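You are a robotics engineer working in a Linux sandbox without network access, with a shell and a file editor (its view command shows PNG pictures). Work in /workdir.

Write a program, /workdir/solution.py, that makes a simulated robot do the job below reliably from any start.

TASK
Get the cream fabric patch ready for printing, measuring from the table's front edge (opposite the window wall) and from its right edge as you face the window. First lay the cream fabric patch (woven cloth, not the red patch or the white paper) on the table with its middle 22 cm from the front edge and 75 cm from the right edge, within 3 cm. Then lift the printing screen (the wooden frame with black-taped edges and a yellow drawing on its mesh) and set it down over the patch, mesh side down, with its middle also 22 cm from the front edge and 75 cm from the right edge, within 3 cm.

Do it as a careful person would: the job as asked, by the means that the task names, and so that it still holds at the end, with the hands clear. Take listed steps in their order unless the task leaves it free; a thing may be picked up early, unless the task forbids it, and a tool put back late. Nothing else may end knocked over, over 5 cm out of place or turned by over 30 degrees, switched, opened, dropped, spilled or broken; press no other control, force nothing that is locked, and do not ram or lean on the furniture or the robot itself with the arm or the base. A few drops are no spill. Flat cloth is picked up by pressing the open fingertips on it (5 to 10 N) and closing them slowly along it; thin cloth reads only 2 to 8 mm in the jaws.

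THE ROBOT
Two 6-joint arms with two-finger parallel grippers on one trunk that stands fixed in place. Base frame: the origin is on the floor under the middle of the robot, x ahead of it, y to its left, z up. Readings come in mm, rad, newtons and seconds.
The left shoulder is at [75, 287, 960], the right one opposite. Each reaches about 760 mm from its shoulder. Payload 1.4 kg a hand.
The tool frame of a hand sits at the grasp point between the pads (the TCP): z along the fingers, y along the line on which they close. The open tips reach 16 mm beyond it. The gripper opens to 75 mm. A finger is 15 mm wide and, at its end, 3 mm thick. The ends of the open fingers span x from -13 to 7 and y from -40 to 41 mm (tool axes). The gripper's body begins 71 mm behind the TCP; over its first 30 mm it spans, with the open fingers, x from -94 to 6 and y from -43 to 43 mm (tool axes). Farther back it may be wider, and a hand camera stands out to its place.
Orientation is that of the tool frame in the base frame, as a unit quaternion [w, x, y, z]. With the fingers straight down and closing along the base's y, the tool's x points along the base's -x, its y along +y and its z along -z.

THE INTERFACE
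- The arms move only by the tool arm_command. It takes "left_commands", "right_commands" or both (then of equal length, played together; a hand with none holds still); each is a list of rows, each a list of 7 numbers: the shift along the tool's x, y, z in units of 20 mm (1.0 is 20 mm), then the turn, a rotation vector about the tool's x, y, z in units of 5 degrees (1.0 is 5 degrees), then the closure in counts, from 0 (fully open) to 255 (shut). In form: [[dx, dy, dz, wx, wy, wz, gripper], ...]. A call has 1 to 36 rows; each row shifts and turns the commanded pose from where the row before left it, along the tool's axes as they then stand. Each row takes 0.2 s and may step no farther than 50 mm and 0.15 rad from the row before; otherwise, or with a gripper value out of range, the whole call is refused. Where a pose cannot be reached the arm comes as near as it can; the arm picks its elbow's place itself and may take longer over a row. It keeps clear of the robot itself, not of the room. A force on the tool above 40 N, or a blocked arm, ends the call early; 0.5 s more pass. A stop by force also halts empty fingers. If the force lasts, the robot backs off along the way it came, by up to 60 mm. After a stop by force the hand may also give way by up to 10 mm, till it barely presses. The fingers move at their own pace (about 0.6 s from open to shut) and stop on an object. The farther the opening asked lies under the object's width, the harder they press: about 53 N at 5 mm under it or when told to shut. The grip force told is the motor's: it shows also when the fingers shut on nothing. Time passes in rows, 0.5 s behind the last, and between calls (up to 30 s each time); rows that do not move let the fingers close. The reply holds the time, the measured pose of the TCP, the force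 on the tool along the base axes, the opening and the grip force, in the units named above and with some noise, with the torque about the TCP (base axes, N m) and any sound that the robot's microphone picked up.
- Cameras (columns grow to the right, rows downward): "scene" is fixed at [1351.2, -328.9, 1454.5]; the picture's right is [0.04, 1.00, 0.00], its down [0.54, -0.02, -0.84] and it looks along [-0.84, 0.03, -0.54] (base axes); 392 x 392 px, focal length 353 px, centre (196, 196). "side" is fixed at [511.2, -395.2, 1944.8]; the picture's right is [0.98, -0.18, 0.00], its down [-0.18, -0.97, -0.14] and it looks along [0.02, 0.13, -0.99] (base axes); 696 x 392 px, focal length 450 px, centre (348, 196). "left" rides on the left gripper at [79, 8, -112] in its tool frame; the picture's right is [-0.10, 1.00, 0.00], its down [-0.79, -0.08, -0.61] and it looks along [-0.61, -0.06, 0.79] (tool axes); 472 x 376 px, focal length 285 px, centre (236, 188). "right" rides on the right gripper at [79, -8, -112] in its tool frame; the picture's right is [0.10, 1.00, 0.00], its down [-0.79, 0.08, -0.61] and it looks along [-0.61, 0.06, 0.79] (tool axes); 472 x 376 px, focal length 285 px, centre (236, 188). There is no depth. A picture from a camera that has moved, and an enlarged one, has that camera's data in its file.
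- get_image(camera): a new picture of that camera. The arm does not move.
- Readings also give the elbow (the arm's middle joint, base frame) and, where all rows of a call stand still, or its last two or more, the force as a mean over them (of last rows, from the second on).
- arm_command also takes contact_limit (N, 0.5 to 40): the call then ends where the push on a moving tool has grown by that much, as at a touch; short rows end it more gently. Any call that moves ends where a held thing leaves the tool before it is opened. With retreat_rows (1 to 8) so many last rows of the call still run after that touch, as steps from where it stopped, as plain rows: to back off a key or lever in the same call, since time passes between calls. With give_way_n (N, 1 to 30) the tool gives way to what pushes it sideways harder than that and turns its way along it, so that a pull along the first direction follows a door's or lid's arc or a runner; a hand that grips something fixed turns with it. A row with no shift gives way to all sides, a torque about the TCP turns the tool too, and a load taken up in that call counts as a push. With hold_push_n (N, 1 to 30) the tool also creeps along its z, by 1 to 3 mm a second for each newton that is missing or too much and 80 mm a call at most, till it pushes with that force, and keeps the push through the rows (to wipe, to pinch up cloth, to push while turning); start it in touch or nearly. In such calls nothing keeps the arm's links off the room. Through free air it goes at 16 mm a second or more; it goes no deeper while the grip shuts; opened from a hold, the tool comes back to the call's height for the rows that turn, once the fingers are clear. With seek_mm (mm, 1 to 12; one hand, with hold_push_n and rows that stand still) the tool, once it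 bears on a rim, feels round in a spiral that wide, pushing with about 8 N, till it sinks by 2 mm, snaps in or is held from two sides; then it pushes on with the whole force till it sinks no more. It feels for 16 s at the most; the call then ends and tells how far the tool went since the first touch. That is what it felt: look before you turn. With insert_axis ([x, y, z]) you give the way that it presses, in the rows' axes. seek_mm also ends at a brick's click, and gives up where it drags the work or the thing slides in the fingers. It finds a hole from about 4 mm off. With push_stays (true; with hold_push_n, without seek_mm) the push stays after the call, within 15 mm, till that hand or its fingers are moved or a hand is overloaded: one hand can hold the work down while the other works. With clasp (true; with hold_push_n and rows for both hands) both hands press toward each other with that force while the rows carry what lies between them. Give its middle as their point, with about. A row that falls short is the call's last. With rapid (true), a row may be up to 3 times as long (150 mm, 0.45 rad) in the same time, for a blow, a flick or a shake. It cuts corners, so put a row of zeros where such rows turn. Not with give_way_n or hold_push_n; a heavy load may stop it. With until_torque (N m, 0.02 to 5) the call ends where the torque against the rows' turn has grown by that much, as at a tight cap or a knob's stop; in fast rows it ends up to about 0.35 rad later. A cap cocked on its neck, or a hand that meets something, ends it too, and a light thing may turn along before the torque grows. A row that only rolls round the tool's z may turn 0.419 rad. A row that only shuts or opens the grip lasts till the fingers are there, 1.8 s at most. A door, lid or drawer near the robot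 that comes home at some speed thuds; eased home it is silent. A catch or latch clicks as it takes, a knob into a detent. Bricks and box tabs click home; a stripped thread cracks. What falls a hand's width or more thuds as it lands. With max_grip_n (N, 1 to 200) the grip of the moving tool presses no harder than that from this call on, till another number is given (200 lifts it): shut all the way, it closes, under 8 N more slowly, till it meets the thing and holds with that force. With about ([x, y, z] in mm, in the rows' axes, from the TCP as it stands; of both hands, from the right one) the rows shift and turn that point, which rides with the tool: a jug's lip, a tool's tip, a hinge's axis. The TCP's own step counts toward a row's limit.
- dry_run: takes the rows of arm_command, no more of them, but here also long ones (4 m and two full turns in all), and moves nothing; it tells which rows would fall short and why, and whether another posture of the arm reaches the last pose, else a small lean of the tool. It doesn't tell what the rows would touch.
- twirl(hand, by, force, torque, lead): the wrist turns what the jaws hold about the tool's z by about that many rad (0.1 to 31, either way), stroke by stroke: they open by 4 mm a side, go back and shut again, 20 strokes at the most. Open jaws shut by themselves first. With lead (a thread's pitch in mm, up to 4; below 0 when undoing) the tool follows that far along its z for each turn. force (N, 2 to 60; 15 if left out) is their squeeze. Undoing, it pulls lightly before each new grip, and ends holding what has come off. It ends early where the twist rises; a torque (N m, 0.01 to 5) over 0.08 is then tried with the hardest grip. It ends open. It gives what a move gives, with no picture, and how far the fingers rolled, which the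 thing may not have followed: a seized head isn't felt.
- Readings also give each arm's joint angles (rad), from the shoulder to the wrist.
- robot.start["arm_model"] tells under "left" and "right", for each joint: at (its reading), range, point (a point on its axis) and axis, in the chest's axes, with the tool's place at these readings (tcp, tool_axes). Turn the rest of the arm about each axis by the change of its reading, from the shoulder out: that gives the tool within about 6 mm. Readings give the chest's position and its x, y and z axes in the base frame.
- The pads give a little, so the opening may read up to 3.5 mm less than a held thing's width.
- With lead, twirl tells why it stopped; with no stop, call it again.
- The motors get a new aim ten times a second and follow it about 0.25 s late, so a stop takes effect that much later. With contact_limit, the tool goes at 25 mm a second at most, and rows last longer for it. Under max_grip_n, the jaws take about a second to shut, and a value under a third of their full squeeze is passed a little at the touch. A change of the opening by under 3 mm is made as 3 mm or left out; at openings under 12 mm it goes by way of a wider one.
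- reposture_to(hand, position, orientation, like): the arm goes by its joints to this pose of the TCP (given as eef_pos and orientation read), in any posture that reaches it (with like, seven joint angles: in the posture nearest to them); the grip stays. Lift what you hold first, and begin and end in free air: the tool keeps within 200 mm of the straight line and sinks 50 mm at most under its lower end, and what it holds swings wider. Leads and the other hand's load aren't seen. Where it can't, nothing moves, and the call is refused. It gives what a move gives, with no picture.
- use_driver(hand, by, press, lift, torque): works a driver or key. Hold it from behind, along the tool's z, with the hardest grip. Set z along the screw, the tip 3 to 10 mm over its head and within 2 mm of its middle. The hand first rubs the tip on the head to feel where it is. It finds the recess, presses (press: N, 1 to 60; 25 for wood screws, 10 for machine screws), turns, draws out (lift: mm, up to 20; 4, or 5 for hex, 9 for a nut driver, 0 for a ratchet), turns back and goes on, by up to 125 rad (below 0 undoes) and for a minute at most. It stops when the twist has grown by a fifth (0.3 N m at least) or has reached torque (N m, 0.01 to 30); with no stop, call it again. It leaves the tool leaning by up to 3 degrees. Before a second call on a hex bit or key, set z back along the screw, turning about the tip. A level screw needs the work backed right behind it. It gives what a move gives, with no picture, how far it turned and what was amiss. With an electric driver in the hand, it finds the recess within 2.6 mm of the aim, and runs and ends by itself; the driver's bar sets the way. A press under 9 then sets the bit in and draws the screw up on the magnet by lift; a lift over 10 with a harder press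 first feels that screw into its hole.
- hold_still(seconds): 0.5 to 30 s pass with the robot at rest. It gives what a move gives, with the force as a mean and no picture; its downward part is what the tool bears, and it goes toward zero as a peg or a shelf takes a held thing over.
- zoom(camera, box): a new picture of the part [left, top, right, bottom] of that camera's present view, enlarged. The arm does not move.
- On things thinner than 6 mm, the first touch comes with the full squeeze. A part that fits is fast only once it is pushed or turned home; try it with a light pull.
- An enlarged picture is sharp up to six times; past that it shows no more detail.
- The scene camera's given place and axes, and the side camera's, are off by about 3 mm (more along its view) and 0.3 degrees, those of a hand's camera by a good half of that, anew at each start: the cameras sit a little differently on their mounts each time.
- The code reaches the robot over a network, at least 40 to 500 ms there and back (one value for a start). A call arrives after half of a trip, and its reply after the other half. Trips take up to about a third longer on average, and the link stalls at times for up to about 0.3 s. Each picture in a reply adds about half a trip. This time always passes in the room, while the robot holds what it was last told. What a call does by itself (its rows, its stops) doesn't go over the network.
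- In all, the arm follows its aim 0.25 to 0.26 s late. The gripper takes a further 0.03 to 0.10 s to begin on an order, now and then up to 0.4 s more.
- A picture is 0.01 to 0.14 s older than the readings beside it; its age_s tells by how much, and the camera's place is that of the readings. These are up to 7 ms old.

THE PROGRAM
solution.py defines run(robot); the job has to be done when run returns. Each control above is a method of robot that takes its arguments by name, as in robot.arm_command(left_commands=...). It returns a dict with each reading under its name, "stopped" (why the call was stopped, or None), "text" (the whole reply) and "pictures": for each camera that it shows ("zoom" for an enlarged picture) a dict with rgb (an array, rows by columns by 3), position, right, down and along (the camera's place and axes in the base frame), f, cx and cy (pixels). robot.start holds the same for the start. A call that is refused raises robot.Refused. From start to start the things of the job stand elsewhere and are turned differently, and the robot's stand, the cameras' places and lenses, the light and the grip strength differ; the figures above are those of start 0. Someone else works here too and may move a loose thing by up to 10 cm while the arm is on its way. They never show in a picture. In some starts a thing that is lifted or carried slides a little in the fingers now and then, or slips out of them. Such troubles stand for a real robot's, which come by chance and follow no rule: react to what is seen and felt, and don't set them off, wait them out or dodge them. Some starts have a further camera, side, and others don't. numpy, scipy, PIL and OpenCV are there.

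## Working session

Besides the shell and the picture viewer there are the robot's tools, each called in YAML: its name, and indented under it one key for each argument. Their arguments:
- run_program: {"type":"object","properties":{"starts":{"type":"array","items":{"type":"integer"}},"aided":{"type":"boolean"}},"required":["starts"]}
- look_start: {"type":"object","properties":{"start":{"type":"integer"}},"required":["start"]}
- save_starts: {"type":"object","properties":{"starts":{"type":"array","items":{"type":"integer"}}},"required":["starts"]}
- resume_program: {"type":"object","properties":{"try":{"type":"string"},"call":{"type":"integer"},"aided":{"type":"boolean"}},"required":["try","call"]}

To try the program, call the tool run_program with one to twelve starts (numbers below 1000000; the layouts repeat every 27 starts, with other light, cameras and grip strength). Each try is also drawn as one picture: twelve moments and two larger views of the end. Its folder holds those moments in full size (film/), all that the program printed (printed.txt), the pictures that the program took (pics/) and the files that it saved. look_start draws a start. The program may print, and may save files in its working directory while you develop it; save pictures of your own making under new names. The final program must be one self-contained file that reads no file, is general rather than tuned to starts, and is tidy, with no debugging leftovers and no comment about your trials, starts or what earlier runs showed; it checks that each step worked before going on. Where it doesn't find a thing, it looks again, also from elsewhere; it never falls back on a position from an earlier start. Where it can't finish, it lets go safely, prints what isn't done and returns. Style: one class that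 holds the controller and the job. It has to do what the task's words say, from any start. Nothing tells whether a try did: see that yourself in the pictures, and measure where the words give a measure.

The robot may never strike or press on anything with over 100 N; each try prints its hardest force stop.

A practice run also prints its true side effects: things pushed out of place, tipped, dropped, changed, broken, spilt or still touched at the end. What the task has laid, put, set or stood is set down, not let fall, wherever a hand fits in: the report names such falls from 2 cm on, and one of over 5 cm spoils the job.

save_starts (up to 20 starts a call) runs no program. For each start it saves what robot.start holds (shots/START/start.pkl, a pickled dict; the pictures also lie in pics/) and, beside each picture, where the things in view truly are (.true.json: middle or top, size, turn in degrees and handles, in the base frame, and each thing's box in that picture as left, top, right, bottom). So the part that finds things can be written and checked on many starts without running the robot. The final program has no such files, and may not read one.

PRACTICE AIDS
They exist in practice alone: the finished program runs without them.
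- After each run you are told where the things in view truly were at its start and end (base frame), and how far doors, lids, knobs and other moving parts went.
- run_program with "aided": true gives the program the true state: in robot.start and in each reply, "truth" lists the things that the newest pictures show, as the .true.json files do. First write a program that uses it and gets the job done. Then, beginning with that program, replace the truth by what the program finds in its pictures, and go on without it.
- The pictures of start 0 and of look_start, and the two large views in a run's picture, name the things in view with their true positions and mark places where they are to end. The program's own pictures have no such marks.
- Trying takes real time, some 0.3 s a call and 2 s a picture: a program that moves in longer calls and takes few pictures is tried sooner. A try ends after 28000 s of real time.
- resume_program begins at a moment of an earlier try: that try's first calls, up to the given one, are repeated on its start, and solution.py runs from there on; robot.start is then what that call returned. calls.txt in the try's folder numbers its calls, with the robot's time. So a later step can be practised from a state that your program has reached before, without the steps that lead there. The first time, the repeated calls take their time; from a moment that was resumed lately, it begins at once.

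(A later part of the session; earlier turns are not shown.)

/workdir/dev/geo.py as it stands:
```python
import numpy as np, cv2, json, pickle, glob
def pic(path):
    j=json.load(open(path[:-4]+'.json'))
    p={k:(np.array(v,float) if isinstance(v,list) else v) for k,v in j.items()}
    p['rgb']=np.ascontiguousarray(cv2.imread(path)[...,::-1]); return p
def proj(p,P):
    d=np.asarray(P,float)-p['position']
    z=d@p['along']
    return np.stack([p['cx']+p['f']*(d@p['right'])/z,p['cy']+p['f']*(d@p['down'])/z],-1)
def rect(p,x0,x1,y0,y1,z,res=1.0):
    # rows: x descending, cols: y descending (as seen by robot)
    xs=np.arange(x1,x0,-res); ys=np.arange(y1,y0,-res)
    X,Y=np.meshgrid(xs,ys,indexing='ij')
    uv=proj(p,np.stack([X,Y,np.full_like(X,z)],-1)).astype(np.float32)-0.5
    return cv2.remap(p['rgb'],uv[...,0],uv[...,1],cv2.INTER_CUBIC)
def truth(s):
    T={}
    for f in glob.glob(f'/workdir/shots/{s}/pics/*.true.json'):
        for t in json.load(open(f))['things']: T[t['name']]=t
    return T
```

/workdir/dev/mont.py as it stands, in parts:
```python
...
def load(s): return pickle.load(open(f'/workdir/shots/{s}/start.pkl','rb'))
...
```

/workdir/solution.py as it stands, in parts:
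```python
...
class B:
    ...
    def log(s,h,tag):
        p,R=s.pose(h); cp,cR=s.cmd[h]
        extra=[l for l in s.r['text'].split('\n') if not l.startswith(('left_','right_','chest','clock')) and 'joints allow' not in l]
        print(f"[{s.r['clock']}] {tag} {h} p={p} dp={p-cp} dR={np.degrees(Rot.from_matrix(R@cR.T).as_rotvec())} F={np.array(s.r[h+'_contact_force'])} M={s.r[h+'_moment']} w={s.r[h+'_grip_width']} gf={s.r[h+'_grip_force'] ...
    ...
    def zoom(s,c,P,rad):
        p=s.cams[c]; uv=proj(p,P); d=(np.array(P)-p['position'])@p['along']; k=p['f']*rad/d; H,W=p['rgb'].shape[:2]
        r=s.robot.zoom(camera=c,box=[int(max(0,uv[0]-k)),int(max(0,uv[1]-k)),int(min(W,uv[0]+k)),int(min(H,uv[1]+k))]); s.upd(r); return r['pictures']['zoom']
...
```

View /workdir/start0/pics/000_scene.png

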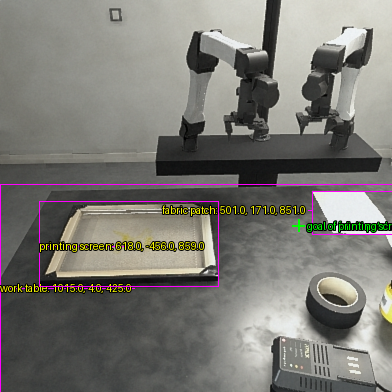

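View /workdir/start0/pics/000_side.png

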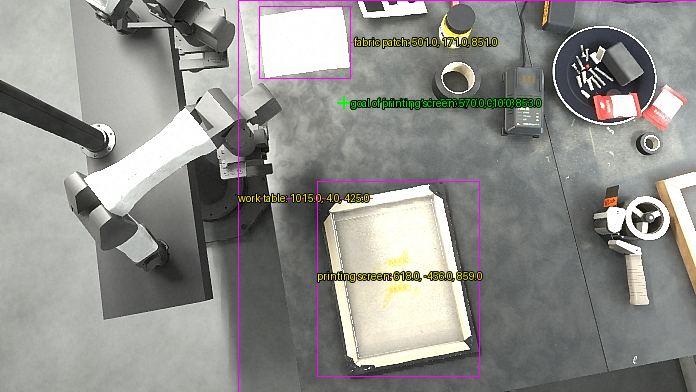

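```bash
cd /workdir; cat runs/007_start0/printed.txt; cat runs/005_start0/printed.txt | cut -c1-220; cat shots/0/pics/000_side.true.json | head -c 3000; python3 - <<'E'
import sys; sys.path.insert(0,'dev')
from geo import *
for s in range(27):
    T=truth(s); t=T['work table']['centre']; g=np.array([t[0]-665+220,t[1]-766+750])
    print(s,g,T['printing screen']['centre'],T['printing screen'].get('yaw'),T['printing screen'].get('turn'),T['fabric patch']['centre'])
E
```

```text
[2.0] go left p=[ 390.4  206.6 1002.5] dp=[-0.6  0.6  2.5] dR=[ 0.3 -0.1  0.3] F=[-2.6 -0.1 -1.2] M=[0.05, 0.06, 0.1] w=74.9 gf=0.2 stop=None []
   truth {'name': 'fabric patch', 'centre': [501.0, 171.0, 851.0], 'top_z': 851.0, 'own_corners': [[387.0, 90.0, 851.0], [605.0, 79.0, 851.0], [614.0, 249.0, 851.0], [396.0, 259.0, 851.0]], 'lies_open': 1.0}
[4.6] go left p=[488.  174.2 897.3] dp=[-3.   3.2  2.3] dR=[0.4 0.1 0.2] F=[-4.1  2.9  1.1] M=[0.06, 0.07, -0.05] w=74.9 gf=0.0 stop=None []
[9.1] press left p=[501.1 168.3 871.9] dp=[10.1 -2.7 26.9] dR=[-1.2 -3.  -0. ] F=[ 3.2  0.3 10.3] M=[-0.15, 0.23, -0.08] w=74.9 gf=0.1 stop=None []
[14.1] pinch left p=[502.9 164.2 869.6] dp=[11.9 -6.8 24.6] dR=[-2.2 -3.6 -0.2] F=[-4.4  0.8  6.6] M=[-0.02, 0.08, -0.01] w=0.0 gf=39.8 stop=None []
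   truth {'name': 'fabric patch', 'centre': [526.0, 193.0, 851.0], 'top_z': 854.0, 'own_corners': [[416.0, 110.0, 851.0], [629.0, 102.0, 851.0], [639.0, 271.0, 851.0], [420.0, 280.0, 851.0]], 'lies_open': 1.0}
[18.6] lift left p=[488.6 169.9 896.9] dp=[-2.4 -1.1 -8.1] dR=[-0.2  1.1  0.1] F=[-0.1  0.  -1.6] M=[-0.08, -0.04, -0.05] w=0.0 gf=39.8 stop=None []
   truth {'name': 'fabric patch', 'centre': [518.0, 196.0, 851.0], 'top_z': 851.0, 'own_corners': [[400.0, 122.0, 851.0], [616.0, 98.0, 851.0], [636.0, 267.0, 851.0], [418.0, 291.0, 851.0]], 'lies_open': 1.0}
[21.8] lower left p=[491.8 169.1 874.5] dp=[ 0.8 -1.9  6.5] dR=[-0.6 -0.2  0.1] F=[ 4.8 -1.1  1.4] M=[-0.01, 0.05, -0.01] w=0.0 gf=40.1 stop=None []
[24.7] open left p=[491.9 169.6 874. ] dp=[ 0.9 -1.4  6. ] dR=[-0.6 -0.2  0.1] F=[-0.1 -0.3  1.1] M=[-0.03, 0.03, 0.0] w=74.9 gf=0.1 stop=None []
[26.0] up left p=[489.2 170.1 911.4] dp=[-1.8 -0.9 -8.6] dR=[-0.1  1.3 -0.1] F=[-5.1  1.  -3. ] M=[-0.08, -0.1, -0.01] w=74.9 gf=0.1 stop=None []
   truth {'name': 'fabric patch', 'centre': [518.0, 196.0, 851.0], 'top_z': 851.0, 'own_corners': [[400.0, 122.0, 851.0], [616.0, 98.0, 851.0], [636.0, 267.0, 851.0], [418.0, 291.0, 851.0]], 'lies_open': 1.0}
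[28.6] go left p=[408.7 231.9 998.2] dp=[ 0.7  0.9 -1.8] dR=[0.2 0.2 0.2] F=[-4.4 -0.1 -3.2] M=[0.03, -0.06, 0.09] w=74.9 gf=0.0 stop=None []
   truth {'name': 'fabric patch', 'centre': [518.0, 196.0, 851.0], 'top_z': 851.0, 'own_corners': [[400.0, 122.0, 851.0], [616.0, 98.0, 851.0], [636.0, 267.0, 851.0], [418.0, 291.0, 851.0]], 'lies_open': 1.0}
[31.1] go left p=[505.2 197.1 896.8] dp=[-2.8  1.1  1.8] dR=[-0.2  0.2 -0.2] F=[-7.7  2.  -1.1] M=[-0.03, 0.03, -0.08] w=74.9 gf=0.1 stop=None []
[35.6] press left p=[516.  195.2 870. ] dp=[ 8.  -0.8 25. ] dR=[-0.8 -2.3 -0.1] F=[ 2.7  0.4 10.4] M=[-0.03, 0.16, -0.03] w=74.9 gf=0.1 stop=None []
[41.1] pinch left p=[523.2 192.  870.4] dp=[15.2 -4.  25.4] dR=[-1.5 -4.4 -0. ] F=[1.3 0.3 7.4] M=[0.04, 0.03, -0.01] w=2.3 gf=52.8 stop=None []
   truth {'name': 'fabric patch', 'centre': [533.0, 187.0, 856.0], 'top_z': 891.0, 'own_corners': [[494.0, 122.0, 875.0], [605.0, 95.0, 851.0], [611.0, 259.0, 851.0], [440.0, 257.0, 851.0]], 'lies_open': 0.65}
[45.7] lift left p=[506.3 196.2 897.5] dp=[-1.7  0.2 -7.5] dR=[-0.2  1.   0.1] F=[-1.3  0.5 -2.7] M=[-0.08, -0.07, 0.03] w=2.3 gf=52.6 stop=None []
   truth {'name': 'fabric patch', 'centre': [515.0, 198.0, 867.0], 'top_z': 897.0, 'own_corners': [[474.0, 130.0, 868.0], [588.0, 113.0, 851.0], [580.0, 275.0, 851.0], [437.0, 270.0, 851.0]], 'lies_open': 0.61}
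[48.9] lower left p=[509.4 195.9 875.4] dp=[ 1.4 -0.1  7.4] dR=[-0.5 -0.6  0.1] F=[ 0.7 -0.9  2.2] M=[-0.04, 0.04, 0.03] w=2.3 gf=52.9 stop=None []
[51.8] open left p=[508.9 197.5 873.8] dp=[0.9 1.5 5.8] dR=[-0.1 -0.4  0.2] F=[-0.7  0.1  2.4] M=[0.0, 0.04, 0.05] w=74.5 gf=0.1 stop=None []
[53.1] up left p=[505.6 198.  911.5] dp=[-2.4  2.  -8.5] dR=[0.1 1.2 0.2] F=[-0.6  0.7 -2.9] M=[-0.02, -0.05, 0.02] w=74.5 gf=0.2 stop=None []
   truth {'name': 'fabric patch', 'centre': [518.0, 196.0, 853.0], 'top_z': 870.0, 'own_corners': [[434.0, 109.0, 851.0], [614.0, 107.0, 851.0], [619.0, 276.0, 851.0], [412.0, 275.0, 851.0]], 'lies_open': 0.9}
[55.8] go left p=[411.8 231.6 999.1] dp=[ 3.8  0.6 -0.9] dR=[-0.3  0.  -0.3] F=[ 0.9 -0.1 -0.4] M=[-0.04, -0.06, -0.01] w=74.5 gf=0.1 stop=None []
   truth {'name': 'fabric patch', 'centre': [518.0, 196.0, 853.0], 'top_z': 870.0, 'own_corners': [[434.0, 109.0, 851.0], [614.0, 107.0, 851.0], [619.0, 276.0, 851.0], [412.0, 275.0, 851.0]], 'lies_open': 0.9}
[58.3] go left p=[506.2 197.9 897.9] dp=[-1.8  1.9  2.9] dR=[-0.5 -0.  -0.1] F=[-9.2  2.4 -1.8] M=[-0.04, 0.05, -0.05] w=74.5 gf=0.1 stop=None []
[62.8] press left p=[518.5 194.  873.3] dp=[10.5 -2.  28.3] dR=[-1.6 -3.3 -0.2] F=[ 1.1  0.  10. ] M=[-0.15, 0.28, -0.09] w=74.5 gf=0.0 stop=None []
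[69.2] pinch left p=[521.3 193.9 869. ] dp=[13.3 -2.1 24. ] dR=[-0.7 -4.2  0.2] F=[-4.4  1.   5. ] M=[0.02, -0.01, -0.01] w=2.0 gf=53.0 stop=None []
   truth {'name': 'fabric patch', 'centre': [532.0, 199.0, 855.0], 'top_z': 874.0, 'own_corners': [[486.0, 116.0, 851.0], [616.0, 115.0, 851.0], [614.0, 281.0, 851.0], [426.0, 260.0, 851.0]], 'lies_open': 0.75}
[73.6] lift left p=[505.4 198.3 896.3] dp=[-2.6  2.3 -8.7] dR=[0.6 0.8 0.2] F=[ 0.5 -0.3 -2.6] M=[0.05, -0.07, 0.01] w=2.0 gf=53.2 stop=None []
   truth {'name': 'fabric patch', 'centre': [514.0, 204.0, 864.0], 'top_z': 902.0, 'own_corners': [[448.0, 137.0, 851.0], [593.0, 118.0, 851.0], [596.0, 281.0, 851.0], [412.0, 260.0, 851.0]], 'lies_open': 0.68}
[76.8] lower left p=[508.5 197.  875.6] dp=[0.5 1.  7.6] dR=[ 0.1 -0.8  0.1] F=[0.4 0.1 1.4] M=[0.05, 0.04, 0.02] w=2.0 gf=53.2 stop=None []
[80.2] open left p=[511.6 197.4 875.3] dp=[3.6 1.4 7.3] dR=[-0.1 -1.3  0.2] F=[ 2.  -0.9  3.2] M=[-0.01, 0.03, -0.02] w=74.9 gf=0.1 stop=None []
[81.5] up left p=[506.3 198.3 911.7] dp=[-1.7  2.3 -8.3] dR=[0.5 1.  0.2] F=[ 0.2  0.1 -2. ] M=[0.03, -0.08, -0.01] w=74.9 gf=0.0 stop=None []
   truth {'name': 'fabric patch', 'centre': [514.0, 198.0, 853.0], 'top_z': 871.0, 'own_corners': [[444.0, 108.0, 851.0], [607.0, 111.0, 851.0], [613.0, 280.0, 851.0], [405.0, 270.0, 851.0]], 'lies_open': 0.88}
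[2.0] go right p=[ 330.7 -300.5  969.8] dp=[ 0.7 -0.5 -0.2] dR=[-0.3  0.4 -0.1] F=[2.3 0.4 1.4] M=[-0.06, 0.1, -0.08] w=74.9 gf=0.1 stop=None []
[5.2] go right p=[ 478.3 -454.3  921.8] dp=[-0.7  1.7  1.8] dR=[-0.4 -0.5  0. ] F=[-0.6  2.  -0.1] M=[-0.05, 0.0, -0.07] w=74.9 gf=0.1 stop=None []
[6.2] go right p=[ 480.5 -455.3  894.6] dp=[1.5 0.7 4.6] dR=[-0.5 -0.6  0. ] F=[ 6.1 -2.6  1.4] M=[-0.01, 0.07, -0.06] w=74.9 gf=0.0 stop=None []
[9.4] touch right p=[ 479.8 -454.7  871.5] dp=[ 0.8  1.3 21.5] dR=[-0.3 -0.3  0. ] F=[-5.2  1.8 -1.5] M=[0.01, -0.05, 0.02] w=74.9 gf=0.0 stop=stopped in row 11 (right hand): the force on the tool changed by as much as w
[11.3] shut right p=[ 481.2 -455.1  872.6] dp=[ 1.4 -0.4  1.1] dR=[ 0.2 -0.5  0.8] F=[-3.3  2.5  0.4] M=[-0.08, -0.29, 0.1] w=28.5 gf=52.6 stop=None []
   truth {'name': 'printing screen', 'centre': [620.0, -457.0, 859.0], 'yaw': -90.0, 'tilt': 0, 'foot_top_z': [850.0, 868.0]}
[13.7] servo right p=[ 481.5 -454.9  873.5] dp=[ 1.7 -0.2 -8. ] dR=[0.2 0.9 0.9] F=[ 3.8 -1.1  0.5] M=[-0.11, -0.03, 0.08] w=28.5 gf=52.8 stop=None []
[15.2] servo right p=[ 477.7 -454.   876.5] dp=[ -1.8   0.9 -14.1] dR=[0.3 2.1 0.7] F=[ 6.  -1.8 -3.3] M=[-0.04, -0.03, 0.08] w=28.5 gf=53.1 stop=None []
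10 2 [-3.5  1.1  3.9] [ 0.2 -0.8 -0.2]
   truth {'name': 'printing screen', 'centre': [616.0, -457.0, 860.0], 'yaw': -91.0, 'tilt': 0, 'foot_top_z': [850.0, 870.0]}
[17.7] servo right p=[ 469.7 -454.1  887.4] dp=[-13.3   1.9 -19.3] dR=[ 1.   5.  -0.3] F=[ 5.3 -2.3 -3.6] M=[-0.01, 0.36, 0.02] w=28.5 gf=53.2 stop=None []
[19.4] servo right p=[ 475.4 -455.2  890.2] dp=[-19.1   1.8 -21.7] dR=[ 1.4  6.1 -1. ] F=[ 9.5 -4.4 -2.9] M=[-0.02, 0.51, -0.05] w=28.5 gf=52.7 stop=None []
20 4 [-5.8 -0.1 17.6] [ 0.4 -2.9 -0.7]
   truth {'name': 'printing screen', 'centre': [612.0, -461.0, 875.0], 'yaw': -92.0, 'tilt': 0, 'foot_top_z': [865.0, 886.0]}
[21.7] servo right p=[ 483.  -455.6  904.1] dp=[-17.3   1.3 -20.2] dR=[ 1.2  5.9 -1.1] F=[ 8.8 -4.3 -2.5] M=[0.07, 0.52, 0.02] w=28.5 gf=52.9 stop=None []
[22.9] servo right p=[ 481.1 -455.3  901.1] dp=[-17.4   1.1 -21.7] dR=[ 1.1  5.8 -1.2] F=[10.3 -4.7 -1.1] M=[0.03, 0.5, -0.01] w=28.5 gf=53.6 stop=None []
30 4 [-0.1 -0.2 28.5] [-0.1 -4.1 -0. ]
   truth {'name': 'printing screen', 'centre': [617.0, -462.0, 888.0], 'yaw': -92.0, 'tilt': 1, 'foot_top_z': [875.0, 902.0]}
[25.0] servo right p=[ 481.4 -454.2  903.2] dp=[-17.2   2.  -21.1] dR=[ 1.3  6.4 -0.9] F=[ 6.3 -3.7 -2.1] M=[0.03, 0.48, -0.07] w=28.5 gf=53.3 stop=None []
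[26.2] servo right p=[ 480.1 -454.8  901.4] dp=[-18.3   2.3 -22.3] dR=[ 1.4  6.5 -0.8] F=[ 1.  -1.4 -3.8] M=[-0.01, 0.47, 0.01] w=28.5 gf=54.0 stop=None []
30 6 [-1.1  0.3 28.8] [ 0.1 -5.9  0.1]
   truth {'name': 'printing screen', 'centre': [617.0, -458.0, 893.0], 'yaw': -91.0, 'tilt': 3, 'foot_top_z': [875.0, 912.0]}
[28.1] servo right p=[ 482.7 -454.7  913.4] dp=[-16.8   2.7 -11.5] dR=[ 1.3  4.4 -0.6] F=[-5.6  1.9 -3.5] M=[0.02, 0.38, 0.03] w=28.5 gf=53.2 stop=None []
[29.6] servo right p=[ 480.6 -455.6  901.6] dp=[-17.4   2.2 -12.5] dR=[ 1.3  4.9 -0.7] F=[-5.6  2.3 -4.5] M=[0.05, 0.41, 0.02] w=28.5 gf=52.7 stop=None []
30 4 [-0.6 -0.5 29. ] [-0.  -3.5  0. ]
   truth {'name': 'printing screen', 'centre': [617.0, -462.0, 889.0], 'yaw': -91.0, 'tilt': 1, 'foot_top_z': [876.0, 902.0]}
[31.7] servo right p=[ 481.4 -455.6  894. ] dp=[-17.2   1.7 -11.1] dR=[ 1.3  4.4 -0.6] F=[-3.9  0.8 -2.4] M=[0.0, 0.41, 0.07] w=28.5 gf=53.2 stop=None []
[32.8] servo right p=[ 480.6 -455.1  891.9] dp=[-17.8   1.7 -11.8] dR=[ 1.1  4.6 -0.7] F=[-6.6  1.7 -4.6] M=[0.07, 0.38, 0.06] w=28.5 gf=52.6 stop=None []
20 3 [-0.6  0.  19.3] [-0.2 -2.9 -0. ]
   truth {'name': 'printing screen', 'centre': [617.0, -461.0, 878.0], 'yaw': -92.0, 'tilt': 0, 'foot_top_z': [867.0, 889.0]}
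[37.1] servo right p=[ 441.6 -358.2  898.5] dp=[-17.4  -1.4 -15.9] dR=[ 0.2  5.7 -0.6] F=[ 2.9 -0.9 -2.6] M=[-0.07, 0.51, 0.06] w=28.5 gf=53.1 stop=None []
[38.2] servo right p=[ 441.5 -355.8  902.5] dp=[-17.1  -2.1 -16. ] dR=[ 0.4  5.9 -0.7] F=[ 5.1 -1.  -2. ] M=[-0.09, 0.47, 0.04] w=28.5 gf=52.7 stop=None []
   truth {'name': 'printing screen', 'centre': [576.0, -341.0, 891.0], 'yaw': -82.0, 'tilt': 1, 'foot_top_z': [877.0, 904.0]}
[50.2] hold right p=[ 441.1 -355.5  902.4] dp=[-17.5  -1.8 -16.1] dR=[ 0.4  5.9 -0.7] F=[ 5.  -1.6 -3.2] M=[-0.04, 0.43, 0.07] w=28.5 gf=52.5 stop=None []
   truth {'name': 'printing screen', 'centre': [576.0, -340.0, 891.0], 'yaw': -82.0, 'tilt': 1, 'foot_top_z': [877.0, 904.0]}
[53.0] down right p=[ 441.4 -355.2  895.2] dp=[-17.2  -1.5 -13.3] dR=[ 0.4  5.6 -0.8] F=[ 3.9 -1.9 -1.7] M=[-0.05, 0.47, 0.03] w=28.5 gf=53.2 stop=None []
   truth {'name': 'printing screen', 'centre': [576.0, -340.0, 884.0], 'yaw': -82.0, 'tilt': 2, 'foot_top_z': [869.0, 899.0]}
[55.8] down right p=[ 441.7 -355.3  888. ] dp=[-16.9  -1.6 -10.5] dR=[ 0.3  5.1 -0.7] F=[ 2.1 -1.  -1.8] M=[-0.04, 0.48, 0.02] w=28.5 gf=53.3 stop=None []
   truth {'name': 'printing screen', 'centre': [577.0, -340.0, 878.0], 'yaw': -82.0, 'tilt': 2, 'foot_top_z': [862.0, 895.0]}
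[58.6] down right p=[ 442.3 -355.4  881.4] dp=[-16.3  -1.7  -7.1] dR=[ 0.2  4.6 -0.7] F=[ 0.2 -0.7 -1.2] M=[-0.01, 0.49, 0.04] w=28.5 gf=53.5 stop=None []
   truth {'name': 'printing screen', 'centre': [577.0, -340.0, 873.0], 'yaw': -82.0, 'tilt': 3, 'foot_top_z': [855.0, 892.0]}
[61.2] down right p=[ 441.8 -355.   874.3] dp=[-16.8  -1.3  -4.2] dR=[ 0.3  4.5 -0.7] F=[-0.1 -0.8 -0.2] M=[0.05, 0.52, 0.05] w=28.5 gf=53.0 stop=None []
   truth {'name': 'printing screen', 'centre': [577.0, -340.0, 866.0], 'yaw': -82.0, 'tilt': 2, 'foot_top_z': [850.0, 881.0]}
[63.7] roll right p=[ 442.3 -355.5  873.1] dp=[-16.3  -1.8  -5.4] dR=[ 0.1  3.9 -0.9] F=[-6.   1.2 -1.9] M=[-0.06, 0.34, 0.01] w=28.5 gf=53.0 stop=None []
   truth {'name': 'printing screen', 'centre': [578.0, -340.0, 859.0], 'yaw': -82.0, 'tilt': 0, 'foot_top_z': [850.0, 868.0]}
[66.2] roll right p=[ 451.5 -356.4  875.4] dp=[-7.1 -2.7 -3.1] dR=[ 0.2  1.7 -0.5] F=[-4.7  1.  -2.2] M=[-0.08, 0.03, -0.04] w=28.5 gf=53.1 stop=None []
   truth {'name': 'printing screen', 'centre': [587.0, -340.0, 860.0], 'yaw': -81.0, 'tilt': 0, 'foot_top_z': [850.0, 871.0]}
[68.8] roll right p=[ 457.6 -356.4  878.8] dp=[-1.  -2.7  0.3] dR=[-0.  -0.1 -0.2] F=[-5.5  0.3 -2. ] M=[0.02, -0.15, -0.06] w=28.5 gf=53.0 stop=None []
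   truth {'name': 'printing screen', 'centre': [594.0, -340.0, 862.0], 'yaw': -81.0, 'tilt': 1, 'foot_top_z': [850.0, 874.0]}
[71.2] roll right p=[ 464.  -355.9  881.6] dp=[ 5.4 -2.2  3.1] dR=[-0.  -1.9 -0. ] F=[-4.9  0.2 -1.3] M=[0.04, -0.38, -0.02] w=28.5 gf=53.4 stop=None []
   truth {'name': 'printing screen', 'centre': [601.0, -340.0, 864.0], 'yaw': -81.0, 'tilt': 2, 'foot_top_z': [850.0, 878.0]}
[73.7] open right p=[ 458.6 -355.   880.9] dp=[ 0.  -1.3  2.4] dR=[ 0.3 -0.4 -0.1] F=[-4.9  0.7  0. ] M=[0.02, -0.04, 0.03] w=74.9 gf=0.1 stop=None []
[75.6] up right p=[ 456.9 -354.8  921.3] dp=[-1.7 -1.1 -7.2] dR=[ 0.4  1.  -0. ] F=[ 0.4 -0.1 -1.5] M=[0.01, -0.02, 0.02] w=74.9 gf=0.0 stop=None []
   truth {'name': 'printing screen', 'centre': [600.0, -340.0, 859.0], 'yaw': -81.0, 'tilt': 0, 'foot_top_z': [850.0, 868.0]}
{"time_s": 0.0, "things": [{"name": "fabric patch", "centre": [501.0, 171.0, 851.0], "corners": [[614.0, 249.0, 851.0], [396.0, 259.0, 851.0], [387.0, 90.0, 851.0], [605.0, 79.0, 851.0]], "top_z": 851.0, "own_corners": [[387.0, 90.0, 851.0], [605.0, 79.0, 851.0], [614.0, 249.0, 851.0], [396.0, 259.0, 851.0]], "lies_open": 1.0, "box": [259, 6, 350, 78]}, {"name": "work table", "centre": [1015.0, 4.0, 425.0], "size": [1532.0, 1330.0, 850.0], "yaw": -90.0, "tilt": 0, "foot_top_z": [0.0, 850.0], "box": [238, 0, 696, 392]}, {"name": "printing screen", "centre": [618.0, -456.0, 859.0], "size": [406.0, 308.0, 18.0], "yaw": -90.0, "tilt": 0, "foot_top_z": [850.0, 868.0], "box": [317, 181, 479, 376]}]}0 [570. -12.] [618.0, -456.0, 859.0] -90.0 None [501.0, 171.0, 851.0]
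1 [570. -12.] [493.0, -386.0, 859.0] -90.0 None [501.0, 171.0, 851.0]
2 [520.  38.] [622.0, -327.0, 859.0] -90.0 None [451.0, 221.0, 851.0]
3 [520.  38.] [558.0, -384.0, 859.0] -90.0 None [451.0, 221.0, 851.0]
4 [570.  38.] [584.0, -418.0, 859.0] -90.0 None [501.0, 221.0, 851.0]
5 [570. -12.] [612.0, -491.0, 859.0] -90.0 None [501.0, 171.0, 851.0]
6 [620. -62.] [682.0, -440.0, 859.0] -90.0 None [551.0, 121.0, 851.0]
7 [620.  38.] [540.0, -408.0, 859.0] -90.0 None [551.0, 221.0, 851.0]
8 [520. -62.] [556.0, -426.0, 859.0] -90.0 None [451.0, 121.0, 851.0]
9 [520. -12.] [635.0, -431.0, 859.0] -90.0 None [451.0, 171.0, 851.0]
10 [520.  38.] [575.0, -351.0, 859.0] -90.0 None [451.0, 221.0, 851.0]
11 [570. -12.] [482.0, -329.0, 859.0] -90.0 None [501.0, 171.0, 851.0]
12 [570. -62.] [626.0, -524.0, 859.0] -90.0 None [501.0, 121.0, 851.0]
13 [570. -62.] [632.0, -445.0, 859.0] -90.0 None [501.0, 121.0, 851.0]
14 [520.  38.] [485.0, -425.0, 859.0] -90.0 None [451.0, 221.0, 851.0]
15 [520. -12.] [639.0, -326.0, 859.0] -90.0 None [451.0, 171.0, 851.0]
16 [570.  38.] [546.0, -308.0, 859.0] -90.0 None [501.0, 221.0, 851.0]
17 [570. -62.] [544.0, -481.0, 859.0] -90.0 None [501.0, 121.0, 851.0]
18 [570. -12.] [565.0, -395.0, 859.0] -90.0 None [501.0, 171.0, 851.0]
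19 [570.  38.] [573.0, -422.0, 859.0] -90.0 None [501.0, 221.0, 851.0]
20 [570. -62.] [529.0, -505.0, 859.0] -90.0 None [501.0, 121.0, 851.0]
21 [620. -12.] [590.0, -468.0, 859.0] -90.0 None [551.0, 171.0, 851.0]
22 [570. -12.] [709.0, -379.0, 859.0] -90.0 None [501.0, 171.0, 851.0]
23 [570. -12.] [630.0, -456.0, 859.0] -90.0 None [501.0, 171.0, 851.0]
24 [520. -62.] [537.0, -367.0, 859.0] -90.0 None [451.0, 121.0, 851.0]
25 [570. -62.] [600.0, -393.0, 859.0] -90.0 None [501.0, 121.0, 851.0]
26 [570. -62.] [654.0, -495.0, 859.0] -90.0 None [501.0, 121.0, 851.0]
```

```bash
mkdir -p /workdir/src && cd /workdir && cat > src/a_geo.py <<'E'
"""Lay the cream patch at its place on the table and set the printing screen down over it.

Lengths are in mm and angles in degrees. A pose is a pair (position, rotation matrix) in the
base frame. The pose of a flat thing is that of the middle of its top, x along its first size.
"""
import cv2
import numpy as np
from scipy import ndimage
from scipy.spatial.transform import Rotation

FROM_FRONT, FROM_RIGHT = 220, 750
USUAL_TABLE_HEIGHT = 850          # only where the search begins; the pictures refine it

PATCH_SIZE = np.array([218.0, 170.0])
SCREEN_SIZE = np.array([308.0, 406.0])
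SCREEN_WOOD = np.array([291.0, 394.5])   # the pale part of its top, inside the black tape
SCREEN_HEIGHT, BAR_WIDTH = 18, 30

HANDS = ("left", "right")
OPEN, SHUT = 0, 255
UP = np.array([0.0, 0.0, 1.0])
ON_TABLE = (30, 30, 0.01, 0.001, 0.001, 10)   # play of a lying thing: mm x3, degrees x3


# ---------------------------------------------------------------- geometry

def turn(*vector):
    return Rotation.from_rotvec(vector, degrees=True).as_matrix()


def turn_vector(rotation):
    return Rotation.from_matrix(rotation).as_rotvec(degrees=True)


def heading_of(rotation):
    return np.degrees(np.arctan2(rotation[1, 0], rotation[0, 0]))


def hand_rotation(heading, tilt):
    """Fingers down and tilted toward the heading, closing level and across it."""
    return turn(0, 0, heading) @ turn(0, -tilt, 0) @ np.diag([-1.0, 1.0, -1.0])


def shifted(pose, shift):
    return pose[0] + shift, pose[1]


def at_height(point, height):
    return np.array([point[0], point[1], float(height)])


def gap(a, b):
    """Distance over the table."""
    return float(np.linalg.norm((a - b)[:2]))


def corners(pose, size):
    signs = np.array([[1, 1, 0], [-1, 1, 0], [-1, -1, 0], [1, -1, 0]])
    return pose[0] + (signs * [*size, 0] / 2) @ pose[1].T


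def overlap(outline_a, outline_b):
    a, b = (cv2.convexHull(o[:, :2].astype(np.float32)) for o in (outline_a, outline_b))
    return cv2.intersectConvexConvex(a, b)[0] > 0


def rectangle(size, margin):
    """Points along a rectangle's sides, short of its corners, and their outward normals."""
    points, normals = [], []
    for axis in (0, 1):
        half = size[1 - axis] / 2 - margin
        along = np.linspace(-half, half, int(half / 4) + 1)
        for normal in (np.eye(3)[axis], -np.eye(3)[axis]):
            points.append(normal * size[axis] / 2 + along[:, None] * np.eye(3)[1 - axis])
            normals.append(np.tile(normal, (len(along), 1)))
    return np.vstack(points), np.vstack(normals)


def level_grid(xs, ys, height):
    x, y = np.meshgrid(xs, ys, indexing="ij")
    return np.stack([x, y, np.full(x.shape, float(height))], -1)


PATCH_SHAPE = rectangle(PATCH_SIZE, 8)
SCREEN_SHAPE = rectangle(SCREEN_WOOD, 42)


# ---------------------------------------------------------------- pictures

def project(view, points):
    ray = points - view["position"]
    depth = np.maximum(ray @ view["along"], 1e-3)
    return np.stack([view["cx"] + view["f"] * (ray @ view["right"]) / depth,
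                     view["cy"] + view["f"] * (ray @ view["down"]) / depth], -1)


def sample(view, points, layer="pale"):
    """The picture's values at points of the room; nan where they are not seen."""
    pixel = project(view, points) - 0.5
    return ndimage.map_coordinates(view[layer], [pixel[..., 1], pixel[..., 0]],
                                   order=1, cval=np.nan)


def hidden_behind(view, bodies):
    """A copy of the view, blind where convex bodies (points, radius) stand."""
    mask = np.zeros(view["pale"].shape, np.uint8)
    angles = np.linspace(0, 2 * np.pi, 12, endpoint=False)
    circle = np.c_[np.cos(angles), np.sin(angles)]
    for points, radius in bodies:
        depth = (points - view["position"]) @ view["along"]
        if depth.min() > 10:
            rim = project(view, points)[:, None] + (view["f"] * radius / depth)[:, None, None] * circle
            hull = cv2.convexHull(np.clip(rim.reshape(-1, 2), -5000, 5000).astype(np.int32))
            cv2.fillConvexPoly(mask, hull, 1)
    return dict(view, pale=np.where(mask, np.nan, view["pale"]))


def pixel_size(view, points, normals):
    """How many mm one pixel spans across level lines with these normals."""
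    here = project(view, points)
    across = project(view, points + normals) - here
    along = project(view, points + np.cross(UP, normals)) - here
    area = np.abs(across[..., 0] * along[..., 1] - across[..., 1] * along[..., 0])
    return np.clip(np.linalg.norm(along, axis=-1) / np.maximum(area, 1e-6), 0.2, 30)


def search(views, shape, height, count):
    """The level poses at which a pale shape best matches the edges in the views."""
    cell = 5.0
    grid = level_grid(np.arange(100, 1150, cell), np.arange(-1000, 900, cell), height)
    slope, seen = np.zeros((2, *grid.shape[:2])), np.zeros(grid.shape[:2])
    for view in views:
        step = np.array(np.gradient(ndimage.gaussian_filter(sample(view, grid), 1.0, truncate=2)))
        slope += np.nan_to_num(step / (np.hypot(*step) + 0.06))
        seen += np.isfinite(step.sum(0))
    layers = np.array([*(slope / np.maximum(seen, 1)), seen > 0], np.float32)
    points, normals = shape
    radius = int(np.linalg.norm(points, axis=1).max() / cell) + 2
    headings, scores = range(-88, 90, 4), []
    for heading in headings:
        rotation = turn(0, 0, heading)
        cells = tuple(np.round((points @ rotation.T)[:, :2] / cell + radius).astype(int).T)
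        sums = []
        for layer, weights in zip(layers, [*(-normals @ rotation.T).T[:2], 1]):
            kernel = np.zeros((2 * radius + 1,) * 2, np.float32)
            np.add.at(kernel, cells, weights)
            sums.append(cv2.filter2D(layer, -1, kernel, borderType=cv2.BORDER_CONSTANT))
        scores.append(2 * (sums[0] + sums[1]) / (sums[2] + len(points)))
    best, which = np.max(scores, 0), np.argmax(scores, 0)
    found = []
    for _ in range(count):
        peak = np.unravel_index(best.argmax(), best.shape)
        found.append((float(best[peak]), (grid[peak].copy(), turn(0, 0, headings[which[peak]]))))
        best[np.linalg.norm(grid - grid[peak], axis=-1) < 50] = -1
    return found


def trace(view, points, normals, reach):
    """Along each normal: where pale turns to dark, how strongly (nan if unseen), the pixel size."""
    size = pixel_size(view, points, normals)
    spread = np.linspace(-1, 1, 41)
    offsets = spread * np.maximum(reach, 2.5 * size)[:, None]
    width = np.maximum(size, offsets[:, 1] - offsets[:, 0])[:, None]
    along = np.cross(UP, normals)[:, None]

    def profile(offset):
        line = points[:, None] + offset[..., None] * normals[:, None]
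        return np.mean([sample(view, line + side * along) for side in (-2.5, 0, 2.5)], 0)

    drop = profile(offsets - width) - profile(offsets + width)
    seen = np.isfinite(drop[:, 12:29]).all(1)
    drop = np.nan_to_num(drop)
    peak = np.arange(len(points)), (drop * (1 - 0.3 * spread ** 2)).argmax(1)
    near = np.abs(offsets - offsets[peak][:, None]) <= 1.5 * width
    weights = np.maximum(drop - 0.6 * drop[peak][:, None], 0) * near + 1e-9
    return (weights * offsets).sum(1) / weights.sum(1), np.where(seen, drop[peak], np.nan), size


def robust_solve(design, values, noise, reach, play, used=0):
    """Least squares that disregards strays and keeps used + answer within about play."""
    answer, play = np.zeros(design.shape[1]), np.asarray(play, float)
    for soft in reach / np.array([1, 2, 4, 4, 4]):
        stray = (values - design @ answer) / np.maximum(soft, 1.5 * noise)
        weights = 1 / (2 * noise * (1 + stray ** 2)) ** 2
        answer = np.linalg.solve(design.T @ (design * weights[:, None]) + np.diag(play ** -2),
                                 design.T @ (weights * values) - used / play ** 2)
    return answer


def fit(views, shape, pose, play, pivot=None, reaches=(20, 12, 8, 6, 6)):
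    """Move a pose, within its play about the pivot, till the shape lies on the seen edges.

    Returns the pose and the match: the share of the outline that agrees, less if little is seen.
    """
    position, rotation = pose
    pivot = position if pivot is None else pivot
    used = np.zeros(6)
    for reach in reaches:
        points, normals = position + shape[0] @ rotation.T, shape[1] @ rotation.T
        design, values, noise, seen = [], [], [], 0
        for view in views:
            offset, contrast, size = trace(view, points, normals, reach)
            ray, clear = points - view["position"], contrast > 0.1
            way = normals - np.outer((ray * normals).sum(1) / (ray @ rotation[:, 2]), rotation[:, 2])
            design.append(np.c_[way, np.radians(np.cross(points - pivot, way))][clear])
            values.append(offset[clear])
            noise.append(np.hypot(size / 2, 1)[clear])
            seen += np.isfinite(contrast).sum()
        design, values, noise = map(np.concatenate, (design, values, noise))
        step = robust_solve(design, values, noise, reach, play, used)
        position = pivot + step[:3] + turn(*step[3:]) @ (position - pivot)
        rotation, pivot, used = turn(*step[3:]) @ rotation, pivot + step[:3], used + step
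    agreeing = np.sum(np.abs(values - design @ step) < np.maximum(4, 2 * noise))
    return (position, rotation), agreeing / max(seen, 0.5 * len(points))


def traced_shape(views, shape, pose):
    """The shape with its points moved onto the real, slightly wavy outline, where that is seen."""
    points, normals = shape
    total, weight = np.zeros(len(points)), np.full(len(points), 1e-3)
    for view in views:
        offset, contrast, size = trace(view, pose[0] + points @ pose[1].T, normals @ pose[1].T, 6)
        trust = ((contrast > 0.1) & (np.abs(offset) < 7)) / (1 + size ** 2)
        total, weight = total + trust * offset, weight + trust
    return points + (total / weight)[:, None] * normals, normals


def swing_onto(view, shape, pose, pivot):
    """The pose, turned about the pivot by the few degrees that lay the shape on the picture."""
    slope = np.array(np.gradient(ndimage.gaussian_filter(view["pale"], 3, truncate=2)))
    slope /= np.hypot(*slope) + 0.03
    view = dict(view, slope_down=slope[0], slope_right=slope[1])
    angles = np.arange(-9, 9.1, 1.5)
    vectors = np.stack(np.meshgrid(angles, angles, angles), -1).reshape(-1, 3)
    turns = Rotation.from_rotvec(vectors, degrees=True).as_matrix()
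    points = pivot + np.einsum("kij,nj->kni", turns, pose[0] + shape[0] @ pose[1].T - pivot)
    along = np.einsum("kij,nj->kni", turns, np.cross(UP, shape[1] @ pose[1].T))
    along = project(view, points + along) - project(view, points)
    along /= np.linalg.norm(along, axis=-1, keepdims=True) + 1e-9
    votes = (sample(view, points, "slope_right") * along[..., 1]
             - sample(view, points, "slope_down") * along[..., 0])
    scores = 2 * np.nansum(votes, 1) / (np.isfinite(votes).sum(1) + len(shape[0]))
    best = turns[np.argmax(scores - 0.0005 * (vectors ** 2).sum(1))]
    return pivot + best @ (pose[0] - pivot), best @ pose[1]

E
cat > src/b_ctl.py <<'E'

class Setback(Exception):
    pass


class PrintingJob:
    """Controller of the two arms, and the job that they do."""

    def __init__(self, robot):
        self.robot = robot
        self.readings = dict(robot.start)
        self.lenses = {name: picture for name, picture in robot.start["pictures"].items()
                       if name not in HANDS}
        self.arms = {hand: self.arm_model(hand) for hand in HANDS}
        self.command = {hand: self.pose(hand) for hand in HANDS}
        self.closure = {hand: OPEN for hand in HANDS}
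        self.skew = {hand: np.eye(3) for hand in HANDS}   # turns a read hand into the true one
        self.table = USUAL_TABLE_HEIGHT
        self.goal = self.patch = self.screen = None

    # ------------------------------------------------------------ kinematics

    def arm_model(self, hand):
        model = {key: np.array(value, float)
                 for key, value in self.readings["arm_model"][hand].items()
                 if key in ("at", "range", "point", "axis", "tcp", "tool_axes")}
        chest = np.array(self.readings["chest position"])
        real = np.linalg.norm(model["axis"], axis=1) > 0
        axes = model["axis"][real]
        return {"real": real, "at": model["at"][real], "range": model["range"][real],
                "points": model["point"][real] + chest,
                "axes": axes / np.linalg.norm(axes, axis=1, keepdims=True),
                "tcp": model["tcp"] + chest, "tool": model["tool_axes"].T}

    def chain(self, hand, angles):
        """The tool's pose at these joint angles, and the joints' points and axes."""
        arm = self.arms[hand]
        turns = Rotation.from_rotvec(arm["axes"] * (angles - arm["at"])[:, None]).as_matrix()
        rotation, shift, points, axes = np.eye(3), np.zeros(3), [], []
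        for point, axis, joint in zip(arm["points"], arm["axes"], turns):
            points.append(rotation @ point + shift)
            axes.append(rotation @ axis)
            rotation, shift = rotation @ joint, rotation @ (point - joint @ point) + shift
        return (rotation @ arm["tcp"] + shift, rotation @ arm["tool"]), np.array(points), np.array(axes)

    def reaches(self, hand, *poses, spare=12):
        """Whether the hand gets to all these poses, with some mm to spare."""
        arm = self.arms[hand]
        angles = arm["at"]
        for position, rotation in poses:
            outward = at_height(position - arm["points"][0], 0)
            position = position + spare * outward / np.linalg.norm(outward)
            for _ in range(30):
                tool, points, axes = self.chain(hand, angles)
                error = np.r_[position - tool[0], 3.5 * turn_vector(rotation @ tool[1].T)]
                if np.linalg.norm(error) < 1:
                    break
                jacobian = np.vstack([np.cross(axes, tool[0] - points).T, 200 * axes.T])
                step = jacobian.T @ np.linalg.solve(jacobian @ jacobian.T + 25 * np.eye(6), error)
                angles = np.clip(angles + step * min(1, 0.4 / np.abs(step).max()), *arm["range"].T)
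            else:
                return False
        return True

    # ------------------------------------------------------------ motion

    def pose(self, hand):
        w, x, y, z = self.readings[hand + "_orientation"]
        return (np.array(self.readings[hand + "_eef_pos"], float),
                Rotation.from_quat([x, y, z, w]).as_matrix())

    def width(self, hand):
        return self.readings[hand + "_grip_width"]

    def send(self, hand, rows, **options):
        """Play rows; False if they were stopped or fell short."""
        for first in range(0, len(rows), 36):
            batch = np.array(rows[first:first + 36], float).tolist()
            reply = self.robot.arm_command(**{hand + "_commands": batch}, **options)
            self.readings.update(reply)
            if reply["stopped"] or "out of reach" in reply["text"]:
                self.command[hand] = self.pose(hand)
                return False
        return True

    def move(self, hand, *poses, step=35, **options):
        """Command the hand along straight lines through the poses, step mm a row."""
        rows = []
        for position, rotation in poses:
            start, facing = self.command[hand]
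            swing = turn_vector(facing.T @ rotation)
            count = int(max(np.linalg.norm(position - start), 5 * np.linalg.norm(swing)) / step) + 1
            for row in range(count):
                shift = (facing @ turn(*swing * row / count)).T @ (position - start) / count
                rows.append([*shift / 20, *swing / count / 5, self.closure[hand]])
            self.command[hand] = position, rotation
        return self.send(hand, rows, **options)

    def compensated(self, hand, pose):
        """The command that brings the hand to a pose if it keeps sagging as it does now."""
        position, rotation = self.pose(hand)
        return (self.command[hand][0] + pose[0] - position,
                pose[1] @ rotation.T @ self.command[hand][1])

    def grip(self, hand, closure, rows=1):
        """Open or close the jaws evenly over so many rows."""
        closures = [*np.linspace(self.closure[hand], closure, rows + 1)[1:], closure]
        self.closure[hand] = closure
        return self.send(hand, [[0] * 6 + [value] for value in closures])

    def as_read(self, hand, pose):
        """The reading at which the hand truly has this pose."""
        return pose[0], self.skew[hand].T @ pose[1]

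    # ------------------------------------------------------------ seeing

    def own_bodies(self, camera):
        """Convex pieces of the robot that may stand in a camera's view."""
        bodies = []
        for hand in HANDS:
            position, rotation = self.pose(hand)
            finger = np.array([[-13, 0, 16], [7, 2, 16], [-50, 0, -55], [18, 0, -55],
                               [-50, 12, -55], [18, 18, -55]]) + [0, self.width(hand) / 2, 0]
            for side in (1, -1):
                bodies.append((position + finger * [1, side, 1] @ rotation.T, 3 if camera == hand else 10))
            if camera != hand:
                angles = np.array(self.readings[hand + "_joint angles"])[self.arms[hand]["real"]]
                joints = self.chain(hand, angles)[1]
                palm = np.array([[x, y, -80] for x in (-80, 0) for y in (-35, 35)])
                bodies.append((np.vstack([position + palm @ rotation.T, joints[-1]]), 35))
                bodies.append((position + np.array([[0, 0, -100], [85, 0, -115]]) @ rotation.T, 30))
                bodies += [(joints[i:i + 2], 62) for i in range(len(joints) - 1)]
        return bodies

    def view(self, camera, picture=None):
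        """A picture with its layer of paleness, blind where the robot shows."""
        picture = picture or self.robot.get_image(camera=camera)["pictures"][camera]
        view = dict(picture)
        for key in ("position", "right", "down", "along"):
            view[key] = np.array(picture[key], float)
        rgb = np.asarray(picture["rgb"], np.float32)
        view["pale"] = np.log(np.minimum(rgb[..., 1], rgb.mean(-1)) + 20)
        if camera in HANDS:
            view["pale"][int(0.72 * len(rgb)):] = np.nan   # the gripper's own body
        return hidden_behind(view, self.own_bodies(camera))

    def room_views(self):
        return [self.view(camera) for camera in self.lenses]

    def close_views(self, points):
        """Enlarged views round these points, from the fixed cameras that have them in sight."""
        views = []
        for camera, lens in self.lenses.items():
            pixels, limit = project(lens, points), lens["rgb"].shape[1::-1]
            low, high = (np.clip(p, 0, limit) for p in (pixels.min(0) - 8, pixels.max(0) + 8))
            if min(high - low) > 20:
                reply = self.robot.zoom(camera=camera, box=[int(v) for v in (*low, *high)])
                views.append(self.view(camera, reply["pictures"]["zoom"]))
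        return views

    def calibrate(self, hand, shape, pose):
        """Learn the hand's skew from how its camera sees a lying thing of known pose.

        Returns the thing's pose as the hand's position readings have it, or None.
        """
        view, tcp = self.view(hand), self.pose(hand)[0]
        guess = swing_onto(view, shape, pose, tcp)
        seen, match = fit([view], shape, guess, (8, 8, 6, 5, 5, 5), tcp)
        if match < 0.6:
            return None
        self.skew[hand] = pose[1] @ seen[1].T
        return tcp + self.skew[hand] @ (seen[0] - tcp), pose[1]

E
cat > dev/dbg.py <<'E'

# ======== development wrapper
import types, time
np.set_printoptions(precision=1,suppress=True,linewidth=220)
class Spy:
    def __init__(s,robot,hide_side=False):
        s.r=robot; s.start=dict(robot.start); s.Refused=robot.Refused; s.truth={}; s.n=0; s.job=None; s.upd(robot.start)
        if hide_side: s.start['pictures']={k:v for k,v in s.start['pictures'].items() if k!='side'}
    def upd(s,r):
        t=r.get('truth') or []
        if isinstance(t,dict): t=t.get('things',[])
        for x in t: s.truth[x['name']]=x
        return t
    def __getattr__(s,n):
        f=getattr(s.r,n)
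        def g(**kw):
            r=f(**kw); s.n+=1; t=s.upd(r)
            if n in('arm_command','reposture_to'):
                import sys
                fr=sys._getframe(1); names=[]
                while fr and len(names)<3:
                    if fr.f_code.co_name not in('send','run','<listcomp>'): names.append(fr.f_code.co_name)
                    fr=fr.f_back
                for h in HANDS:
                    if h+'_commands' in kw:
                        w,x,y,z=r[h+'_orientation']; R=Rotation.from_quat([x,y,z,w]).as_matrix(); p=np.array(r[h+'_eef_pos']); cp,cR=s.job.command[h]
                        extra=[l for l in r['text'].split('\n') if not l.startswith(('left_','right_','chest','clock')) and 'joints allow' not in l]
                        print(f"  #{s.n}[{r['clock']}] {'<'.join(names[:2])} {h[0]} p={p} dp={p-cp} dR={turn_vector(R@cR.T)} F={np.array(r[h+'_contact_force'])} M={r[h+'_moment']} w={r[h+'_grip_width']} gf={r[h+'_grip_force']} {r['stopped'] or ''} {extra or ''}")
            else:
                o=''
                for x in t:
                    if x['name']=='fabric patch':
                        c=np.array(x['own_corners']); d=c[1]-c[0]+c[2]-c[3]
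                        o+=f" patch {x['centre']} open {x['lies_open']} top {x['top_z']} yaw {np.degrees(np.arctan2(d[1],d[0])):.0f}"
                    if x['name']=='printing screen': o+=f" screen {x['centre']} yaw {x['yaw']+90} tilt {x['tilt']} z {x['foot_top_z']}"
                print(f"  #{s.n} {n} {kw.get('camera')}{o}")
            return r
        return g
E
cat > dev/e5.py <<'E'
def run(robot):
    spy=Spy(robot); j=spy.job=PrintingJob(spy)
    T=spy.truth; t=T['work table']['centre']; goal=np.array([t[0]-665+220,t[1]-766+750,851.])
    key=int(T['printing screen']['centre'][0])
    #        offset, opening, lift
    off,opening,lift={618:((-10,-10),75,30),493:((-10,-10),40,30),622:((-60,-40),75,30),558:((-60,-40),40,30),584:((-65,0),50,30),612:((-65,0),25,30)}[key]
    h='left'; c=np.array(T['fabric patch']['centre'],float)
    V=j.close_views(corners((c,np.eye(3)),PATCH_SIZE+60))
    pose,m=fit(V,PATCH_SHAPE,(c,np.eye(3)),ON_TABLE); shape=traced_shape(V,PATCH_SHAPE,pose); print('fit',pose[0],m)
    g=pose[0]+[*off,0]; d=goal-pose[0]; d[2]=0
    head=-25
    for tilt in (15,20,25,30,35,40):
        R=hand_rotation(head,tilt)
        if j.reaches(h,(at_height(g,910),R),(at_height(g+d,910),R)): break
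    print('tilt',tilt)
    j.move(h,(at_height(c-turn(0,0,head)[:,0]*120,1000),R))
    seen=j.calibrate(h,shape,pose); print('skew',turn_vector(j.skew[h]),seen[0]-pose[0])
    g=seen[0]+[*off,0]
    j.closure[h]=255*(1-opening/75)
    j.move(h,j.as_read(h,(at_height(g,900),R)))
    seen=j.calibrate(h,shape,pose); print('skew',turn_vector(j.skew[h]),seen and seen[0]-pose[0])
    R=j.skew[h].T@R
    j.move(h,(at_height(g,845),R),step=5)
    j.grip(h,SHUT,int(opening/6))
    j.view(h)
    j.move(h,(at_height(g,875+lift),R),step=6)
    j.close_views(corners((c,np.eye(3)),PATCH_SIZE+60))
    j.move(h,(at_height(g+d,875+lift),R),step=12)
    j.close_views(corners((goal,np.eye(3)),PATCH_SIZE+60))
    j.move(h,(at_height(g+d,845),R),step=5)
    j.view(h)
    j.grip(h,OPEN,12)
    j.view(h)
    j.move(h,(at_height(g+d,920),R),step=10)
    j.move(h,(at_height(g+d+[-120,120,0],980),R))
    j.close_views(corners((goal,np.eye(3)),PATCH_SIZE+60)); print('goal',goal)
E
cat src/a_geo.py src/b_ctl.py dev/dbg.py dev/e5.py > solution.py; python3 -c "
import pickle;d=pickle.load(open('shots/0/start.pkl','rb'));print(d['arm_model']['left']); print({k:type(v) for k,v in d['pictures']['scene'].items()})"
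```

```text
{'at': [0.69255, 0.14015, 0.0, 1.55404, 1.44217, 1.56347, 0.69185], 'range': [[-2.58309, 3.01942], [-1.53589, 2.05949], [0.0, 0.0], [0.03491, 3.05433], [-1.53589, 1.53589], [0.03491, 3.10669], [-2.05949, 2.05949]], 'point': [[60.0, 300.0, -40.9], [75.4, 287.2, 0.0], [75.4, 287.2, 0.0], [103.7, 263.7, 261.4], [296.5, 103.7, 290.8], [327.3, 78.3, 217.0], [296.9, 103.2, 181.5]], 'axis': [[0.0, 0.0, -1.0], [0.6385, 0.7696, 0.0], [0.0, 0.0, 0.0], [0.6385, 0.7696, 0.0], [0.6385, 0.7696, 0.0], [0.7696, -0.6385, 0.0054], [0.0005, 0.0091, 1.0]], 'slides': [False, False, False, False, False, False, False], 'tcp': [252.8, 102.0, 50.6], 'tool_axes': [[-1.0, 0.0008, 0.0005], [0.0008, 1.0, -0.0091], [-0.0005, -0.0091, -1.0]]}
{'position': <class 'numpy.ndarray'>, 'right': <class 'numpy.ndarray'>, 'down': <class 'numpy.ndarray'>, 'along': <class 'numpy.ndarray'>, 'f': <class 'float'>, 'cx': <class 'float'>, 'cy': <class 'float'>, 'age_s': <class 'float'>, 'rgb': <class 'numpy.ndarray'>}
```

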